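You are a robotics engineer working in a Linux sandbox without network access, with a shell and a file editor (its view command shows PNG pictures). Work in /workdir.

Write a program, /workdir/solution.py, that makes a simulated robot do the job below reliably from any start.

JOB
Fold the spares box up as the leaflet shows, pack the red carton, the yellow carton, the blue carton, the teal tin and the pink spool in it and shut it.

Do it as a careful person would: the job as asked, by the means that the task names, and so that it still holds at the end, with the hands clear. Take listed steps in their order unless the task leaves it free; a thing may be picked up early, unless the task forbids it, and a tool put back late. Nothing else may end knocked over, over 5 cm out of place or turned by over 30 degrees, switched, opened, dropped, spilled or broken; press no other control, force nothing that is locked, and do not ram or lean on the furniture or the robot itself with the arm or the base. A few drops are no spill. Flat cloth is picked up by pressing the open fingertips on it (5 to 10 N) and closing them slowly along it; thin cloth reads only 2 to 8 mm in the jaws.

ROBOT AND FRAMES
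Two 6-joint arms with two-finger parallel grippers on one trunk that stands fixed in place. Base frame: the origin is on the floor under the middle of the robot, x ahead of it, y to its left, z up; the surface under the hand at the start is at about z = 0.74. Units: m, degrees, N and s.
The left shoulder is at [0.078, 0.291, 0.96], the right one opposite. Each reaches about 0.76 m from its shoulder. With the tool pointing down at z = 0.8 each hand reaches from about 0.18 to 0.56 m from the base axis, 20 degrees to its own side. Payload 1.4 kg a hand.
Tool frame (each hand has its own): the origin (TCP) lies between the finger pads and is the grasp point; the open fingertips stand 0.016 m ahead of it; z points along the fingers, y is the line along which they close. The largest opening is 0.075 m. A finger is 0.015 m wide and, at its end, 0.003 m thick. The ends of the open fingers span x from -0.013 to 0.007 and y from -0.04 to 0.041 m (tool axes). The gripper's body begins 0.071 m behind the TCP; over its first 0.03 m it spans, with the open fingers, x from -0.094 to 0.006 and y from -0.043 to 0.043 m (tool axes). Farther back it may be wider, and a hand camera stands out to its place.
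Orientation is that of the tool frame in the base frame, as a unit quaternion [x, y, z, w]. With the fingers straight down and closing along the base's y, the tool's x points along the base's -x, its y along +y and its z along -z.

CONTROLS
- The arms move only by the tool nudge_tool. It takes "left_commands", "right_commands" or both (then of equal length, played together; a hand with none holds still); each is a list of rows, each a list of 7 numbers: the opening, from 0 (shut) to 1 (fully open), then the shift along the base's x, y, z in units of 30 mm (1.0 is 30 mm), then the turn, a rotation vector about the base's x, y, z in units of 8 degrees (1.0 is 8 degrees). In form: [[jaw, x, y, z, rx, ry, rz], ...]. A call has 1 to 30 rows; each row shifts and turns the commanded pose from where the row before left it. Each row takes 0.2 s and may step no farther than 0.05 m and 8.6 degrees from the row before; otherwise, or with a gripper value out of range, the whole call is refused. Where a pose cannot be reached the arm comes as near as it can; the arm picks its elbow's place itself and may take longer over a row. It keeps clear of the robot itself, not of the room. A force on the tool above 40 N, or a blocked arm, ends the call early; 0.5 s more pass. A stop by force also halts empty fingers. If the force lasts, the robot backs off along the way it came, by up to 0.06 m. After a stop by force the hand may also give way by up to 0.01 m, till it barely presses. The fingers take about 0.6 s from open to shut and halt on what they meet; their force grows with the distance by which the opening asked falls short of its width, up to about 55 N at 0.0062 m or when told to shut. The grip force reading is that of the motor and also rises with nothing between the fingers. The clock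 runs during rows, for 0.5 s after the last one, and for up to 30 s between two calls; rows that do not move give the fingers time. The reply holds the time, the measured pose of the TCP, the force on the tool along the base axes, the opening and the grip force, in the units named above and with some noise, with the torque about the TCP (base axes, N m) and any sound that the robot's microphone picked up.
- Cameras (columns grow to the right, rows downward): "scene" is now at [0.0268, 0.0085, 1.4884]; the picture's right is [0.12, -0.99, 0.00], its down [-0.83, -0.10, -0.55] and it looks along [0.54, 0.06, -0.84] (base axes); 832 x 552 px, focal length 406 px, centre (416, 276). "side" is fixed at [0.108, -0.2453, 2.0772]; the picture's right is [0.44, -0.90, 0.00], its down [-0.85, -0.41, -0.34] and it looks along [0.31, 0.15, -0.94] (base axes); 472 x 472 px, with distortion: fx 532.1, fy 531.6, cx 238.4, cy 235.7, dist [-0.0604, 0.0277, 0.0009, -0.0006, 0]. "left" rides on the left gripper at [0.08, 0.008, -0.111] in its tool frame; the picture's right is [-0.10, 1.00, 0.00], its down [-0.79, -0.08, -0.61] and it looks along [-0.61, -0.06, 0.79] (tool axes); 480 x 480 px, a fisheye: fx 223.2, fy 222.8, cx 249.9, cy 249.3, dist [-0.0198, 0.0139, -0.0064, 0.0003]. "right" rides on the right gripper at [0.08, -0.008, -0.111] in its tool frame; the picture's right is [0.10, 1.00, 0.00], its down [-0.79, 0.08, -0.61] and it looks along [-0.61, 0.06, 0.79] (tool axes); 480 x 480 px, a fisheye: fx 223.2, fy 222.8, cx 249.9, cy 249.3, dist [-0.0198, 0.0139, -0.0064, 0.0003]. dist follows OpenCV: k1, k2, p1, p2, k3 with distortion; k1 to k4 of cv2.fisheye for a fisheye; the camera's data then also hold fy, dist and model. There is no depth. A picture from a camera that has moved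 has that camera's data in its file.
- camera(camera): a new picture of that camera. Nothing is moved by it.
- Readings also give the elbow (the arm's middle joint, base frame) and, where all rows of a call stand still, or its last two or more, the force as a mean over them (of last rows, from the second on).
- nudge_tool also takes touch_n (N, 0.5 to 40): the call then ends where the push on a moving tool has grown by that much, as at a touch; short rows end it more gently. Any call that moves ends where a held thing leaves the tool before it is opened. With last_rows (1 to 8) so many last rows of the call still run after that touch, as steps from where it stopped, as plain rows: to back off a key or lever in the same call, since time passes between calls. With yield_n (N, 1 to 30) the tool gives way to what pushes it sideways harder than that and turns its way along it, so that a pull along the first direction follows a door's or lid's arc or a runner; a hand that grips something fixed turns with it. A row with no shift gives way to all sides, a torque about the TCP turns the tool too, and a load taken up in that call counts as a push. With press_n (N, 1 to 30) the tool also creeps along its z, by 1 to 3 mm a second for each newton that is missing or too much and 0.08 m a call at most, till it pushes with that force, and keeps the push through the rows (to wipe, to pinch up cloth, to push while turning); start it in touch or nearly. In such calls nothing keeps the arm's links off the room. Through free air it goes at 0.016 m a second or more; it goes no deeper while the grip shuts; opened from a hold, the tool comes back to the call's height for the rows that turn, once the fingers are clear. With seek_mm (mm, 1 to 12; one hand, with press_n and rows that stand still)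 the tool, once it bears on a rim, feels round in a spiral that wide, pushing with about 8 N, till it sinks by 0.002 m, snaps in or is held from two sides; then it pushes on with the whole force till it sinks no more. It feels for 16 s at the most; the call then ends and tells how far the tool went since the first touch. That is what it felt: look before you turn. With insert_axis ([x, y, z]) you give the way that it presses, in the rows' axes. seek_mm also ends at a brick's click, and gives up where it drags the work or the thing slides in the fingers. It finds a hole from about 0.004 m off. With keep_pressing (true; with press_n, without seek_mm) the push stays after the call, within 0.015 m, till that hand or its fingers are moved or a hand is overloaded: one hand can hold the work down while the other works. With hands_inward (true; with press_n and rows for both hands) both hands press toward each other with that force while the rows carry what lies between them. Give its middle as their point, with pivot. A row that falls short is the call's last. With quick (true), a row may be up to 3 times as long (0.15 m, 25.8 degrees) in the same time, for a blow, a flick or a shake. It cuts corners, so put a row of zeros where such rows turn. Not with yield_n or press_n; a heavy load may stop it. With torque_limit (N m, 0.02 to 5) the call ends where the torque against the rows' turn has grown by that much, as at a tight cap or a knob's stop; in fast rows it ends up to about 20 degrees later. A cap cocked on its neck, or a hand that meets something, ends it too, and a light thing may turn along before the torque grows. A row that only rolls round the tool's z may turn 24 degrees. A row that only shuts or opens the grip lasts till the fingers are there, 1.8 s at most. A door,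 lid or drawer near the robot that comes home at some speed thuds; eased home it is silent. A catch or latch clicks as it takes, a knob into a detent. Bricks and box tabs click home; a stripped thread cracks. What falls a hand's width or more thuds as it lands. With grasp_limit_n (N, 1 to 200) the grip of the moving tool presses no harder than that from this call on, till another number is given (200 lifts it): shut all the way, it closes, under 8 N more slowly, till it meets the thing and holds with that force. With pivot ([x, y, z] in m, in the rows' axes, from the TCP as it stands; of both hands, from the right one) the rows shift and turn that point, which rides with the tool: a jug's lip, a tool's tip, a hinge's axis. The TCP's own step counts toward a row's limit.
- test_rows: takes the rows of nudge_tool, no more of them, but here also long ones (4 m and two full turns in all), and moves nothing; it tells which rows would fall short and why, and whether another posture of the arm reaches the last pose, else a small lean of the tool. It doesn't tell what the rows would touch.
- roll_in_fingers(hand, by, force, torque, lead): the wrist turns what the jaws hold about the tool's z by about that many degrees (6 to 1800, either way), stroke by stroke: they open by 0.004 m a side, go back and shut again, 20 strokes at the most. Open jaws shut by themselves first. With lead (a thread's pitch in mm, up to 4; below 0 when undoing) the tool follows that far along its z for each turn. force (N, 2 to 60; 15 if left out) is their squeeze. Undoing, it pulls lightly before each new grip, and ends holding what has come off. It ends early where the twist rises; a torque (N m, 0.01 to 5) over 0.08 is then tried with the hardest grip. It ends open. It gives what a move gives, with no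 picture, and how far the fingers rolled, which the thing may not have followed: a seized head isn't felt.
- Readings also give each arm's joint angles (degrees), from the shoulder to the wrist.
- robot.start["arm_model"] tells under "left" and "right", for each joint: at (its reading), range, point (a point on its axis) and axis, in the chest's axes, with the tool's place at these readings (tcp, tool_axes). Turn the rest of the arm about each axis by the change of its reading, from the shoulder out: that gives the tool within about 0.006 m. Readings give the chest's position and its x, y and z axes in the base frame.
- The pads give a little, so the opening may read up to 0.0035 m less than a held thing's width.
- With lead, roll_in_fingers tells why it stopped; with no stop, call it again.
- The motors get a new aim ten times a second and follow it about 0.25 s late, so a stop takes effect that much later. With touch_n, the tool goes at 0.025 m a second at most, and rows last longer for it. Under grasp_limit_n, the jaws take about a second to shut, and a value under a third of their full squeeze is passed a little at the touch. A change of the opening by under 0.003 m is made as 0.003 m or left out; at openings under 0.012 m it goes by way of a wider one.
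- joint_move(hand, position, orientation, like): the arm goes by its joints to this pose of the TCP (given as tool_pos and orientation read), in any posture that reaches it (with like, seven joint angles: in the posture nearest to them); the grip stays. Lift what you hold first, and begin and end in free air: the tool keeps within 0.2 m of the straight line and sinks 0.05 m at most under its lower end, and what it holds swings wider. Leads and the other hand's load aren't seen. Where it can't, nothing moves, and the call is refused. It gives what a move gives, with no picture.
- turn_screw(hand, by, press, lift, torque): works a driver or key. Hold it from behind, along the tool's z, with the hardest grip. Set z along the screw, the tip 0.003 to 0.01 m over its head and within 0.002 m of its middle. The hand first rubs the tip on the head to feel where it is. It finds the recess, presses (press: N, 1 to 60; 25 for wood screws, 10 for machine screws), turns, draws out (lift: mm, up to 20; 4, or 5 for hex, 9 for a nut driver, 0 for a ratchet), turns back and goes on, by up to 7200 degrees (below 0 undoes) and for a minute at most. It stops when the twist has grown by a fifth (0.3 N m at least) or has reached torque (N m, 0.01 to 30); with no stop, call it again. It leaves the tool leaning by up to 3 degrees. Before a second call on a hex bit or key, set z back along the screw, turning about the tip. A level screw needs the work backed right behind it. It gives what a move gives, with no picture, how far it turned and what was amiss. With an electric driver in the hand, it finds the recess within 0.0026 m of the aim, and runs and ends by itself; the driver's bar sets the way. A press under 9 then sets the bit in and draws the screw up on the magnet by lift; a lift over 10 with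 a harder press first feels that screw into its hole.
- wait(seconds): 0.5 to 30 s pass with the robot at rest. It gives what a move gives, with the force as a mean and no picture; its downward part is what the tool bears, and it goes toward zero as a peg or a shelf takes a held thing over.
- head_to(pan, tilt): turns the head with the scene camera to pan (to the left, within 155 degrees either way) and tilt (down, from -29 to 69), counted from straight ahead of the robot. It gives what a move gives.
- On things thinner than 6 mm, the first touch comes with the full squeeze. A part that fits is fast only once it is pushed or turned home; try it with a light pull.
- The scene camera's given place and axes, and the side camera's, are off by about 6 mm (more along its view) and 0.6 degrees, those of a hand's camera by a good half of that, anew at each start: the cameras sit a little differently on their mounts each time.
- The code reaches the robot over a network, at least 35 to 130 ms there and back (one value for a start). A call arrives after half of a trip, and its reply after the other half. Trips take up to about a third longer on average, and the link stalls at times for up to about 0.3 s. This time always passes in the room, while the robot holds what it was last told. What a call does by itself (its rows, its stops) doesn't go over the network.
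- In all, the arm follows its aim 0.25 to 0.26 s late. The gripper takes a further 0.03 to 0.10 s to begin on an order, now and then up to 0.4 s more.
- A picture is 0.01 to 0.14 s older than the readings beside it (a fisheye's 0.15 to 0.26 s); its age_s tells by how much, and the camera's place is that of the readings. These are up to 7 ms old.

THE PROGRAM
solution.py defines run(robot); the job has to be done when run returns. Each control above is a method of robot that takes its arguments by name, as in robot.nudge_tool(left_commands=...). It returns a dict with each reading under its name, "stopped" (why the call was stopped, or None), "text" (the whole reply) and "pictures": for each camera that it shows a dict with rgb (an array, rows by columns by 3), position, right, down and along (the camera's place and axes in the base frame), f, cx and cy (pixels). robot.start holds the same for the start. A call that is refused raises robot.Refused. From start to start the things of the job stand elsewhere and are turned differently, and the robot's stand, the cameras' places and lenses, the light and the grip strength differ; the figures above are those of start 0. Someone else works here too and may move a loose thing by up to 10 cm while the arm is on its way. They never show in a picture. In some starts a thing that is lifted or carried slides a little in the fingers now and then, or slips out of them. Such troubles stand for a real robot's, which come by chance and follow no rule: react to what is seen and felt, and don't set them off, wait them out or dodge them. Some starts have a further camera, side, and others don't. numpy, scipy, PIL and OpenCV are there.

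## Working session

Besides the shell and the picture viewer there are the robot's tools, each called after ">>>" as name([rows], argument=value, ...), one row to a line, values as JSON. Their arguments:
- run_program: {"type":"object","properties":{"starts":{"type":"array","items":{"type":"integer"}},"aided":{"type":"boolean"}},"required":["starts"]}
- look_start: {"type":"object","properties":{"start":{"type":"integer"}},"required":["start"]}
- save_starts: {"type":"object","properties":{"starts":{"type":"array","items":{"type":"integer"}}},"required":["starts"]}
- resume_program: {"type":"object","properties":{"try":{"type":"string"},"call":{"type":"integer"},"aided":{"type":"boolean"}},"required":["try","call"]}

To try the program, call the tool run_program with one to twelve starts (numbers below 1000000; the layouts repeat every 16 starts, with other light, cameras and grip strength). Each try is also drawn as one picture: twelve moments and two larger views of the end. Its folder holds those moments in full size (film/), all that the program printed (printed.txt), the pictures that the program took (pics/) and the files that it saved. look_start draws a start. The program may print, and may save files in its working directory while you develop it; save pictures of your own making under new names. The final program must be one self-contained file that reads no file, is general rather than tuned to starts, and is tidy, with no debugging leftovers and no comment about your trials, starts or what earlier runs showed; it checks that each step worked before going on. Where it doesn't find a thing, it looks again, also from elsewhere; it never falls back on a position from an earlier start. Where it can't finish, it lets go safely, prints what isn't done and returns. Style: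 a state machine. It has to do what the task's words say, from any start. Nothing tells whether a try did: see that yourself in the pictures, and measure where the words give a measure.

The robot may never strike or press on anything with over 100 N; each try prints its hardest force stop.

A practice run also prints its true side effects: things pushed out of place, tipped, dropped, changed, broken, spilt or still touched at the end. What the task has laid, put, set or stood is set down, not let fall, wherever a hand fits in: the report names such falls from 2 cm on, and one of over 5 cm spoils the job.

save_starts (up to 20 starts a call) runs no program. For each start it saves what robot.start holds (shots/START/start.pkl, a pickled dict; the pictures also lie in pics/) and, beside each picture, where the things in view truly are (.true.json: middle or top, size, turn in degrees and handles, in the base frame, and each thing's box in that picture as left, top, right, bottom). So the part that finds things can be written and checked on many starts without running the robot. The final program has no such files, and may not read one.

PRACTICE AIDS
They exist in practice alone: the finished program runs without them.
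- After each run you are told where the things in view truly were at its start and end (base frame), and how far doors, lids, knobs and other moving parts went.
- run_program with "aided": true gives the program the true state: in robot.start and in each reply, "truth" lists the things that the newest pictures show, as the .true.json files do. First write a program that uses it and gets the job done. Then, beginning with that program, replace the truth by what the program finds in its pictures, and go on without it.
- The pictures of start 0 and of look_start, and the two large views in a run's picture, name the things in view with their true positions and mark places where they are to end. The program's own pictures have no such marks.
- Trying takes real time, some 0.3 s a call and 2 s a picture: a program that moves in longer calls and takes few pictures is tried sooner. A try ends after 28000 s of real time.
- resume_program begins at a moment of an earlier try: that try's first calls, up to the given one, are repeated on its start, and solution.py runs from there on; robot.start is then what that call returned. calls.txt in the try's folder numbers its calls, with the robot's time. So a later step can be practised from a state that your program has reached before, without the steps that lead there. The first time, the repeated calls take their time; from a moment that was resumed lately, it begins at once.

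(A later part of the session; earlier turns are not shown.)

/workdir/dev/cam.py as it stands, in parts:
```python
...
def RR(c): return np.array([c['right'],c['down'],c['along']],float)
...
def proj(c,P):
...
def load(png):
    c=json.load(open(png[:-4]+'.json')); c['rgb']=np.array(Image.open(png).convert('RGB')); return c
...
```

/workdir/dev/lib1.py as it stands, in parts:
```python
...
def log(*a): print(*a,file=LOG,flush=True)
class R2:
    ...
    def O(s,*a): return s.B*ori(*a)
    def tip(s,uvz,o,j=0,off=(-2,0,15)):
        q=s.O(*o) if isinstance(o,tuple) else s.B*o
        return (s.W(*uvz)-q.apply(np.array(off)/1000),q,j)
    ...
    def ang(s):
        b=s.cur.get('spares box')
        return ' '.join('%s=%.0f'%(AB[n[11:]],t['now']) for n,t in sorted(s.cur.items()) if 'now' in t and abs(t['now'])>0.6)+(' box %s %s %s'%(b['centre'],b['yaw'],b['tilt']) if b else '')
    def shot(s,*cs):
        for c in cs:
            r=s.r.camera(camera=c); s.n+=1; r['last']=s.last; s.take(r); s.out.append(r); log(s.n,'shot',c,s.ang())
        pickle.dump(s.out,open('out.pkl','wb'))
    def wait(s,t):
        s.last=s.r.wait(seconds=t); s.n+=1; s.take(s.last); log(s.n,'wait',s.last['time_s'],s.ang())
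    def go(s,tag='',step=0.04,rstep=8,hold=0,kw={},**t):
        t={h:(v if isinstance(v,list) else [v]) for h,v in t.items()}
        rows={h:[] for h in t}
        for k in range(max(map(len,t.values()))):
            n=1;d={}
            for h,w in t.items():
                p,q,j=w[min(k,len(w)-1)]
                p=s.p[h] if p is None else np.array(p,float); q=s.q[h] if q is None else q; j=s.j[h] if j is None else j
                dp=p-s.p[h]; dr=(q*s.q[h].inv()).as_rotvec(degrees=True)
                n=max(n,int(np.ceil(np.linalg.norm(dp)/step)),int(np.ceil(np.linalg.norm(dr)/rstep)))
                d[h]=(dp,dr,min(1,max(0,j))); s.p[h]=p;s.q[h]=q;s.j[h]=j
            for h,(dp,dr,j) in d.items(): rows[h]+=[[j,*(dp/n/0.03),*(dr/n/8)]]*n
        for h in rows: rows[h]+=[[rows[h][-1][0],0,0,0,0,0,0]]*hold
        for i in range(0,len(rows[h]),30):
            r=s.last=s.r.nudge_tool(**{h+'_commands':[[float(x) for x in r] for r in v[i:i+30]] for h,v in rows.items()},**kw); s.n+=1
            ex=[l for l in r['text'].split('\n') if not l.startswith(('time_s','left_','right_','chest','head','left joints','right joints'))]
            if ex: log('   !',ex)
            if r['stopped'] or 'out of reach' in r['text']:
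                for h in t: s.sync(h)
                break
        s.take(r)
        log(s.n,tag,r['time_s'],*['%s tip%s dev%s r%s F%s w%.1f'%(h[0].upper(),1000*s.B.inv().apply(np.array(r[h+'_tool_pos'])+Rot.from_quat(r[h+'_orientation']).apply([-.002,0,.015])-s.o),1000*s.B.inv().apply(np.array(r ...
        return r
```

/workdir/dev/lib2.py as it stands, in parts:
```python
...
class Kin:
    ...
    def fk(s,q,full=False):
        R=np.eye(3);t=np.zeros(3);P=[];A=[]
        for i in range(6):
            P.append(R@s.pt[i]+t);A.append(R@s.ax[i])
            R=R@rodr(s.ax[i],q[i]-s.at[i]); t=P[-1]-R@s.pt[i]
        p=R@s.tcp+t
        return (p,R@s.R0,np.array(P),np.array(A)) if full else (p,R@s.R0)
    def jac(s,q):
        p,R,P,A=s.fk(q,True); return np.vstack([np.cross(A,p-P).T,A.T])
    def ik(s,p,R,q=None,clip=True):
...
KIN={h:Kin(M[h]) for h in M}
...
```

```bash
cd /workdir; cat $(ls -d runs/* | tail -1)/log.txt
```

```text
   ! ["left hand out of reach, approached as far as the arm can: row 17 (row 17: the arm can't take that pose from this posture; short by 0.028 m and 1.0 degrees)"]
1  4.2 L tip[69.3 52.2 71.8] dev[0. 0. 0.] r[0. 0. 0.] F[-0.8  0.1  0.8] w0.0 R tip[-125.7    0.    44. ] dev[0. 0. 0.] r[0. 0. 0.] F[-1.3 -1.4  0.5] w75.0  box [0.439, -0.161, 0.741] -179.0 0
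   ! ['left hand out of reach, approached as far as the arm can: row 2 (row 2: the arm is stretched; short by 0.018 m and 0.0 degrees)']
2  5.2 L tip[69.9 51.  48.9] dev[0. 0. 0.] r[0. 0. 0.] F[-0.1  0.2  1.7] w0.0  box [0.439, -0.161, 0.741] -179.0 0
IK fail left 0.013094069330927095 [40.1 77.4 33.  44.4 88.4 41.5]
3  9.3 L tip[46.  66.1  2.6] dev[ 35.3 -28.2  78.5] r[-7.9 -6.5  0.3] F[-1.9  3.  18.1] w0.0  box [0.439, -0.161, 0.741] -179.0 0
4  10.5 R tip[-122.9    0.8   15.8] dev[-0.1  0.8  1.2] r[ 0.  -0.2  0.2] F[-0.3 -0.6  1.2] w75.0  box [0.439, -0.161, 0.741] -179.0 0
5  11.3 R tip[-122.3   -0.1    9.7] dev[ 0.5 -0.1  1.1] r[ 0.  -0.2  0.1] F[-1.7 -1.5  1.5] w75.0  box [0.439, -0.161, 0.741] -179.0 0
6  12.2 R tip[-122.4    0.8    3.8] dev[0.4 0.8 1.2] r[ 0.  -0.1  0.2] F[-0.3 -0.4  3.1] w75.0  box [0.439, -0.161, 0.741] -179.0 0
7 shot right  box [0.439, -0.161, 0.741] -179.0 0
8 shot scene  box [0.439, -0.161, 0.741] -179.0 0
9  13.5 R tip[-118.3   -0.8    3.2] dev[-5.4 -0.7  0.1] r[-0.6  0.7  0.3] F[-2.   0.1  1.7] w75.0  box [0.439, -0.161, 0.741] -179.0 0
10  14.5 R tip[-117.2   -1.3    3.4] dev[-18.9  -6.   -3.6] r[-1.5  3.9  0.1] F[-3.3 -0.5 -0.3] w75.0  box [0.439, -0.161, 0.741] -179.0 0
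11  15.5 R tip[-115.9   -2.2    3.5] dev[-32.1 -11.7  -8.3] r[-2.5  6.9 -0. ] F[-6.5 -3.   3.1] w75.0  box [0.44, -0.161, 0.741] -179.0 0
12 shot right  box [0.44, -0.161, 0.741] -179.0 0
13 a3 16.4 R tip[-115.9   -2.2    3.9] dev[-32.2 -11.6 -10.1] r[-2.6  6.9 -0.1] F[-3.9 -1.2 -0.9] w75.0  box [0.44, -0.161, 0.741] -179.0 0
14 a6 17.3 R tip[-115.8   -1.8    4.4] dev[-31.8 -10.9 -11.7] r[-2.6  6.8 -0.1] F[-4.2 -0.8 -2.4] w75.0 Sn=1 box [0.44, -0.161, 0.741] -179.0 0
15 a10 18.1 R tip[-98.9   5.1  11.7] dev[-15.3  -4.2  -7.3] r[-1.2  3.5  0.2] F[ 0.6  0.5 -1. ] w75.0 Sn=1 box [0.441, -0.162, 0.741] -178.0 0
16 a15 18.9 R tip[-90.7   7.8  18.2] dev[-7.3 -1.3 -4.2] r[-0.7  1.3  0.4] F[ 0.   0.3 -3. ] w75.0 Sn=1 box [0.441, -0.162, 0.741] -178.0 0
17 a20 19.8 R tip[-87.8   7.3  22.5] dev[-4.2 -1.3 -3. ] r[-0.8  0.9  0.5] F[-1.8  0.  -0.1] w75.0 Sn=1 box [0.441, -0.162, 0.741] -178.0 0
18 shot right Sn=1 box [0.441, -0.162, 0.741] -178.0 0
19 a30 20.9 R tip[-84.7   7.7  29.5] dev[-1.5 -0.1 -1.8] r[-0.2 -0.1  0.4] F[-0.6  0.7 -0.3] w75.0 Sn=1 box [0.441, -0.162, 0.741] -178.0 0
20 a45 21.9 R tip[-83.4   5.9  36.4] dev[-1.3  0.1 -1.7] r[-0.5 -0.   0.4] F[-0.8 -0.5  0. ] w75.0 Sn=1 box [0.441, -0.162, 0.741] -178.0 0
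21 a60 23.0 R tip[-79.8   3.9  42.7] dev[-0.2  0.2  0.3] r[-0.4 -0.5  0.4] F[-1.7 -1.3  0.4] w75.0 Sn=1 box [0.441, -0.162, 0.741] -178.0 0
22 a75 23.8 R tip[-76.8   1.5  45. ] dev[-0.4  0.1  1. ] r[-0.3 -0.3  0.5] F[-3.9 -0.2 -0.4] w75.0 Sn=1 box [0.441, -0.162, 0.741] -178.0 0
23 shot right Sn=1 box [0.441, -0.162, 0.741] -178.0 0
24 back 25.4 R tip[-112.7   -0.8   53.9] dev[ 0.1 -0.7 -0.7] r[-0.3  0.1  0.5] F[ 0.4 -0.2  0.1] w75.0 Sn=1 box [0.441, -0.162, 0.741] -178.0 0
25 wait 29.0 Sn=1 box [0.441, -0.162, 0.741] -178.0 0
26 wait 39.6 Sn=1 box [0.441, -0.162, 0.741] -178.0 0
27 back 41.4 R tip[-127.2    1.    16.3] dev[0.6 1.1 1.7] r[-0.1 -0.1  0.5] F[0.7 0.1 0.6] w75.0 Sn=1 box [0.441, -0.162, 0.741] -178.0 0
   ! ['right hand out of reach, approached as far as the arm can: row 7 (row 7: the arm would meet the other arm; short by 0.005 m and 0.0 degrees)']
28 over 43.5 R tip[-77.8   1.2  33.8] dev[0. 0. 0.] r[0. 0. 0.] F[-1.7 -1.   0.1] w75.0 Sn=1 box [0.441, -0.162, 0.741] -178.0 0
29 back 44.9 R tip[-111.3   -2.5   37. ] dev[ 1.5 -2.5 -2.6] r[-0.   0.4 -0.4] F[ 0.5 -0.7  0.3] w75.0 Sn=1 box [0.441, -0.162, 0.741] -178.0 0
30 wait 48.5 Sn=1 box [0.441, -0.162, 0.741] -178.0 0
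31 wait 59.1 Sn=1 box [0.441, -0.162, 0.741] -178.0 0
32 back 60.9 R tip[-125.7   -0.8   15. ] dev[ 2.1 -0.9  0.4] r[ 0.4  0.1 -0.4] F[-0.2 -0.5  0. ] w75.0 Sn=1 box [0.441, -0.162, 0.741] -178.0 0
   ! ['right hand out of reach, approached as far as the arm can: row 7 (row 7: the arm would meet the other arm; short by 0.007 m and 0.0 degrees)']
33 over 63.0 R tip[-77.8  -0.8  31.4] dev[0. 0. 0.] r[0. 0. 0.] F[-0.7 -0.2  0.5] w75.0 Sn=1 box [0.441, -0.162, 0.741] -178.0 0
34 back 64.4 R tip[-113.    -1.2   37.6] dev[-0.1 -1.2 -2. ] r[ 0.1  0.7 -0. ] F[1.8 1.5 0.2] w75.0 Sn=1 box [0.441, -0.162, 0.741] -178.0 0
35 wait 68.0 Sn=1 box [0.441, -0.162, 0.741] -178.0 0
36 wait 78.6 Sn=1 box [0.441, -0.162, 0.741] -178.0 0
37 back 80.5 R tip[-126.5    1.2   15. ] dev[1.4 1.  0.4] r[0.6 0.4 0. ] F[ 0.7 -0.3  0.7] w75.0 Sn=1 box [0.441, -0.162, 0.741] -179.0 0
   ! ['right hand out of reach, approached as far as the arm can: row 7 (row 7: the arm would meet the other arm; short by 0.006 m and 0.0 degrees)']
38 over 82.5 R tip[-78.5   0.7  31.7] dev[0. 0. 0.] r[0. 0. 0.] F[-1.5 -0.4  1.2] w75.0 Sn=1 box [0.441, -0.162, 0.741] -179.0 0
39 back 83.9 R tip[-112.4   -0.9   38. ] dev[ 0.5 -0.9 -1.6] r[0.2 0.4 0.1] F[0.9 0.1 0.8] w75.0 Sn=1 box [0.441, -0.162, 0.741] -179.0 0
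40 wait 87.5 Sn=1 box [0.441, -0.162, 0.741] -179.0 0
41 wait 98.2 Sn=1 box [0.441, -0.162, 0.741] -179.0 0
42 wait 128.8 Sn=1 box [0.441, -0.162, 0.741] -179.0 0
```

```bash
cd /workdir; python3 - <<'E'
s=open('dev/lib1.py').read()
s=s.replace("""        log(s.n,tag,r['time_s'],*['%s tip%s dev%s r%s F%s w%.1f'%(h[0].upper(),1000*s.B.inv().apply(np.array(r[h+'_tool_pos'])+Rot.from_quat(r[h+'_orientation']).apply([-.002,0,.015])-s.o),1000*s.B.inv().apply(np.array(r[h+'_tool_pos'])-s.p[h]),(Rot.from_quat(r[h+'_orientation'])*s.q[h].inv()).as_rotvec(degrees=True),np.array(r[h+'_ft_force']),r[h+'_grip_width']*1000) for h in t],s.ang())
        return r
""","""        if tag: log(s.r._n,tag,*['%s%s F%s w%.1f g%.0f'%(h[0].upper(),s.at(h),np.round(r[h+'_ft_force']).astype(int),r[h+'_grip_width']*1000,r[h+'_grip_force']) for h in t],s.ang())
        return r
    def at(s,h,off=(-2,0,15)):
        r=s.last; return 1000*s.B.inv().apply(np.array(r[h+'_tool_pos'])+Rot.from_quat(r[h+'_orientation']).apply(np.array(off)/1000)-s.o)
""")
s=s.replace("""(' box %s %s %s'%(b['centre'],b['yaw'],b['tilt']) if b else '')""","""(' box%s %d %d'%(np.round(1000*s.B.inv().apply(b['centre']-s.o)).astype(int),(b['yaw']+360)%360-180-s.yaw,b['tilt']) if b else '')""")
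s=s.replace("log(s.n,'shot',c,s.ang())","log(s.r._n,'shot',len(s.out)-1,c,s.ang())").replace("log(s.n,'wait'","log(s.r._n,'wait'")
open('dev/lib1.py','w').write(s)
E
sed -i 's/s\.r\._n/s.n/g' dev/lib1.py
cat dev/lib1.py dev/lib2.py > solution.py; cat >> solution.py <<'E'
def run(robot):
    R=R2(robot)
    sg=-1 if R.O(0,0,90).apply([0,1,0])[0]<0 else 1
    f1=lambda w:(-2,-sg*w/2,15); f2=lambda w:(-2,sg*w/2,15)
    V=0
    def T(p,tilt,w,off,F=(0,0,0)):
        p,q,j=R.tip(p,(0,tilt,90),w/75,off); k=KIN['right']; a,e=k.ik(p,q.as_matrix())
        F=R.B.apply(F); a=a+k.jac(a).T@np.r_[F,np.cross(q.apply(off)/1000,F)]/np.array([80,80,80,10,10,10.]); p,m=k.fk(a)
        return p,Rot.from_matrix(m),j
    robot.head_to(pan=-20,tilt=60); R.shot('scene')
    R.go(right=T((-157,V,30),8,75,f1(75)))
    R.go('p1',right=T((-157,V,-5),8,75,f1(75)),step=.01,hold=2); z1=R.at('right',f1(75))[2]
    R.go(right=T((-82,V,20),-8,75,f2(75)))
    R.go('p2',right=T((-82,V,-2),-8,75,f2(75)),step=.01,hold=2); z2=R.at('right',f2(75))[2]
    t0=np.degrees((z2-z1)/75); log(z1,z2,t0)
    for N in (8,16):
        R.go(right=T((-82,V,15),t0,75,f2(75)),hold=2)
        R.go(right=T((-82,V,z2),t0,75,f2(75)),step=.01)
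        R.go('press',right=T((-82-20,V,z2-20*np.radians(t0)),t0,75,f2(35),(0,0,-N)),step=.01)
        for w in (71,67,63):
            R.go('close',right=T((-82-20,V,z2-20*np.radians(t0)),t0,w,f2(w-40),(0,0,-N)),step=.01,hold=2)
        R.shot('right')
        for t in (0,2,4,7,10,15,20):
            R.go(f't{t}',right=T((-86,V,z2),t0-t,w,f2(w),(0,0,-N)),step=.004,rstep=2)
        R.shot('right')
        if R.T['spares box right side']['now']>10: break
    else: return
    for t,w in ((25,59),(30,55),(35,50),(40,45)):
        R.go(f't{t}',right=T((-88,V,z2),t0-t,w,f2(w),(0,0,-N/2)),step=.004,rstep=2)
    R.shot('right')
    R.go('open',right=T((-88,V,z2),t0-t,75,f2(75),(0,0,-N/2)),step=.004,hold=2)
    R.go('up',right=T((-88,V,80),t0-t,75,f2(75)),step=.01)
    R.wait(10)
E
```

```text
(no output)
```

>>> run_program(starts=[11], aided=true)

```text
start 11: the program ran to its end; ended at 40 s after 36 calls; force stops 0; side effects: spares is still touched; picture: runs/008_start11/film.png
truly, at the start (base frame, m): spares box middle [0.439, -0.161, 0.741], turned -179.0 degrees; red carton middle [0.283, 0.11, 0.751], turned -91.0 degrees; spares box inside top [0.439, -0.163, 0.743], turned -179.0 degrees; yellow carton middle [0.372, 0.09, 0.751], turned -105.0 degrees; blue carton middle [0.527, 0.086, 0.751], turned -97.0 degrees; teal tin middle [0.365, 0.164, 0.751], turned -97.0 degrees; pink spool middle [0.477, 0.172, 0.748], turned -100.0 degrees; spares box right side middle [0.313, -0.163, 0.741], turned to 0.0 degrees (shut 90.0, open 0.0); spares box right back ear middle [0.316, -0.279, 0.741], turned to 0.0 degrees (shut 90.0, open 0.0); spares box right front ear middle [0.311, -0.046, 0.741], turned to -0.0 degrees (shut 90.0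, open 0.0); spares box back wall middle [0.442, -0.277, 0.741], turned to -0.0 degrees (shut 90.0, open 0.0); spares box front wall middle [0.437, -0.045, 0.741], turned to -0.0 degrees (shut 90.0, open 0.0); spares box wall top middle [0.437, -0.017, 0.741], turned to -0.0 degrees (shut 90.0, open 0.0); spares box inner wall middle [0.436, 0.011, 0.741], turned to 0.0 degrees (shut 90.0, open 0.0); spares box left side middle [0.566, -0.159, 0.741], turned to 0.0 degrees (shut 90.0, open 0.0); spares box left back ear middle [0.568, -0.274, 0.741], turned to 0.0 degrees (shut 90.0, open 0.0)
truly, at the end (base frame, m): spares box middle [0.437, -0.16, 0.741], turned -179.0 degrees; red carton middle [0.283, 0.11, 0.751], turned -91.0 degrees; spares box inside top [0.437, -0.162, 0.743], turned -179.0 degrees; yellow carton middle [0.372, 0.09, 0.751], turned -105.0 degrees; blue carton middle [0.527, 0.086, 0.751], turned -97.0 degrees; teal tin middle [0.365, 0.164, 0.751], turned -97.0 degrees; pink spool middle [0.477, 0.172, 0.748], turned -100.0 degrees; spares box right side middle [0.311, -0.163, 0.741], turned to 0.0 degrees (shut 90.0, open 0.0); spares box right back ear middle [0.314, -0.279, 0.742], turned to 0.0 degrees (shut 90.0, open 0.0); spares box right front ear middle [0.308, -0.046, 0.742], turned to 0.0 degrees (shut 90.0, open 0.0); spares box back wall middle [0.44, -0.277, 0.741], turned to 0.0 degrees (shut 90.0, open 0.0); spares box front wall middle [0.434, -0.044, 0.742], turned to 0.0 degrees (shut 90.0, open 0.0); spares box wall top middle [0.434, -0.016, 0.742], turned to -0.0 degrees (shut 90.0, open 0.0); spares box inner wall middle [0.433, 0.011, 0.742], turned to -0.0 degrees (shut 90.0, open 0.0); spares box right lid wing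 middle [0.326, -0.393, 0.742], turned to 0.0 degrees (shut 90.0, open 0.0); spares box left side middle [0.563, -0.158, 0.742], turned to 0.0 degrees (shut 90.0, open 0.0)
truly, parts that move: spares box right side turns from 90 (shut) to 0 (open) degrees: 0 at the start, 0 to 0 on the way, 0 at the end; spares box right back ear turns from 90 (shut) to 0 (open) degrees: 0 at the start, 0 to 0 on the way, 0 at the end; spares box right front ear turns from 90 (shut) to 0 (open) degrees: -0 at the start, -0 to -0 on the way, 0 at the end; spares box back wall turns from 90 (shut) to 0 (open) degrees: -0 at the start, -0 to -0 on the way, 0 at the end; spares box front wall turns from 90 (shut) to 0 (open) degrees: -0 at the start, -0 to -0 on the way, 0 at the end; spares box wall top turns from 90 (shut) to 0 (open) degrees: -0 at the start, -0 to -0 on the way, -0 at the end; spares box inner wall turns from 90 (shut) to 0 (open) degrees: 0 at the start, 0 to 0 on the way, -0 at the end; spares box left side turns from 90 (shut) to 0 (open) degrees: 0 at the start, 0 to 0 on the way, 0 at the end
```

```bash
cd /workdir; cat $(ls -d runs/* | tail -1)/log.txt
```

```text
1 shot 0 scene  box[0 0 1] 0 0
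3 p1 R[-118.6    0.1    6.5] F[-1  0  6] w75.0 g0  box[0 0 2] 0 0
5 p2 R[-118.3    0.6    6.6] F[-1  0  1] w74.9 g0  box[0 0 1] 0 0
1.1085672567584526 1.7073729584845543 0.4574538594303368
8 press R[-119.6   -0.1    1. ] F[1 1 5] w75.0 g0  box[0 0 1] 0 0
9 close R[-118.2    0.2    0.5] F[-1  0  7] w71.0 g0  box[0 0 1] 0 0
10 close R[-116.6    0.5    0.6] F[-2  0  7] w67.0 g0  box[-1  0  1] 0 0
11 close R[-115.4    0.2    0.7] F[-2 -1  7] w62.9 g0  box[-1  0  1] 0 0
12 shot 1 right  box[-1  0  1] 0 0
13 t0 R[-116.3    0.6    0.7] F[0 0 7] w62.9 g0  box[-1  0  1] 0 0
14 t2 R[-116.5    0.1    1.2] F[0 0 8] w63.0 g0  box[-1  0  1] 0 0
15 t4 R[-116.2   -0.1    2.2] F[-1  1  7] w62.9 g0  box[-1  0  1] 0 0
16 t7 R[-115.9   -0.3    3.6] F[0 0 6] w62.9 g0  box[-1  0  1] 0 0
17 t10 R[-115.3   -0.6    5.2] F[-1 -1  6] w62.9 g0  box[-1  0  1] 0 0
18 t15 R[-114.5   -0.4    7.2] F[-1 -1  6] w62.8 g0  box[-1  0  1] 0 0
19 t20 R[-113.2   -1.2    9.7] F[-1 -1  7] w62.8 g0  box[-1  0  1] 0 0
20 shot 2 right  box[-1  0  1] 0 0
23 press R[-119.4    1.7   -0.7] F[ 0 -1 15] w74.6 g0  box[-1  0  1] 0 0
24 close R[-117.8    0.4   -0.6] F[ 0  0 14] w70.9 g1  box[-1  0  1] 0 0
25 close R[-116.6    0.5   -0.7] F[-1  0 14] w67.0 g0  box[-2  1  1] 0 0
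26 close R[-115.1    0.2   -0.5] F[-2  0 13] w62.8 g0  box[-2  1  1] 0 0
27 shot 3 right  box[-2  1  1] 0 0
28 t0 R[-116.7    0.5   -0.6] F[ 2  0 13] w62.8 g0  box[-2  1  1] 0 0
29 t2 R[-116.6   -0.3   -0.2] F[ 1 -1 13] w62.9 g0  box[-2  1  1] 0 0
30 t4 R[-115.9   -0.5    0.8] F[ 0 -1 13] w62.9 g0  box[-2  1  1] 0 0
31 t7 R[-115.    -0.     2.1] F[ 0  0 14] w62.8 g0  box[-2  1  1] 0 0
32 t10 R[-114.3   -0.3    3.6] F[ 0  0 13] w62.6 g0  box[-2  1  1] 0 0
33 t15 R[-113.3    0.4    5.7] F[-2  0 14] w62.6 g0  box[-2  1  1] 0 0
34 t20 R[-111.4   -1.1    7.6] F[-1  0 14] w62.5 g0  box[-2  1  1] 0 0
35 shot 4 right  box[-2  1  1] 0 0
```

```bash
cd /workdir; python3 dev/mont.py s600 1 4
```

```text
(no output)
```

View /tmp/a.png

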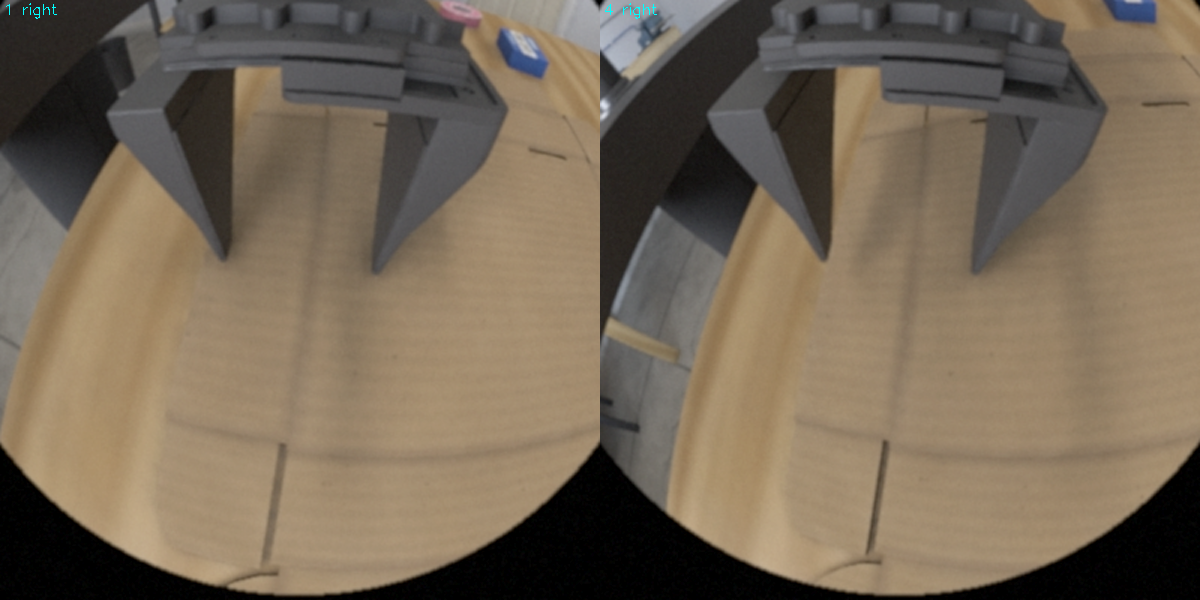

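```bash
cd /workdir/dev; python3 - <<'E'
from cam import *
from scipy.spatial.transform import Rotation as Rot
np.set_printoptions(precision=2,suppress=True,linewidth=200)
tiles=[]
for h in ('left','right'):
    tips=[];ms=[]
    for s in range(16):
        d=pickle.load(open(f'../shots/{s}/start.pkl','rb')); c=d['pictures'][h]
        R=Rot.from_quat(d[h+'_orientation']).as_matrix(); p=np.array(d[h+'_tool_pos'])
        if s<2: print(R.T@(c['position']-p)*1000, (RR(c)@R).ravel().round(3),c['cx'],c['cy'])
        pr=proj(c,p+np.array([[.003,-.0385,.014],[.003,.0385,.014]])@R.T)
        im=c['rgb'].astype(float); m=(im[...,0]<75)&(im[...,0]-im[...,2]<25)
        t=[]
        for q in pr:
            x,y=q.astype(int); n,l=cv2.connectedComponents(m[y-20:y+50,x-20:x+20].astype(np.uint8)); k=np.bincount(l[45:][l[45:]>0]).argmax(); yy,xx=np.nonzero(l==k); t+=[x-20+xx[yy<=yy.min()+1].mean(),y-20+yy.min()]
        tips.append(t)
        if s in (0,1,4): 
            tiles.append(cv2.resize(c['rgb'][195:345,130:370],None,fx=2.2,fy=2.2,interpolation=cv2.INTER_CUBIC))
    tips=np.array(tips); print(h,pr.ravel(),np.median(tips,0),tips.std(0)); print(tips.T)
Image.fromarray(np.vstack([np.hstack(tiles[:3]),np.hstack(tiles[3:])])).save('/tmp/a.png')
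E
```

```text
[  80.9     8.2  -110.89] [-0.1   0.99 -0.   -0.79 -0.08 -0.61 -0.61 -0.06  0.79] 249.9 249.3
[  80.76    8.49 -110.91] [-0.1   0.99  0.   -0.79 -0.08 -0.61 -0.61 -0.06  0.79] 249.9 249.3
left [192.79 232.77 306.52 223.54] [194.25 227.   309.65 217.  ] [5.72 6.82 6.44 7.18]
[[190.83 190.22 197.5  194.5  195.   188.5  190.29 192.22 190.5  194.   194.   208.   206.74 203.74 195.71 196.5 ]
 [232.   226.   236.   229.   231.   227.   227.   228.   227.   228.   227.   213.   212.   212.   228.   226.  ]
 [309.8  311.29 313.   312.   309.5  304.5  321.   307.   322.5  309.4  314.   294.   315.67 305.5  308.5  307.29]
 [222.   216.   224.   219.   221.   217.   202.   203.   203.   218.   215.   216.   217.   203.   219.   218.  ]]
[  80.36   -8.42 -110.6 ] [ 0.1   0.99 -0.   -0.79  0.08 -0.61 -0.61  0.06  0.79] 249.9 249.3
[  80.34   -8.47 -110.64] [ 0.1   0.99 -0.   -0.79  0.07 -0.61 -0.61  0.06  0.79] 249.9 249.3Traceback (most recent call last):
  File "<stdin>", line 15, in <module>
ValueError: attempt to get argmax of an empty sequence
```

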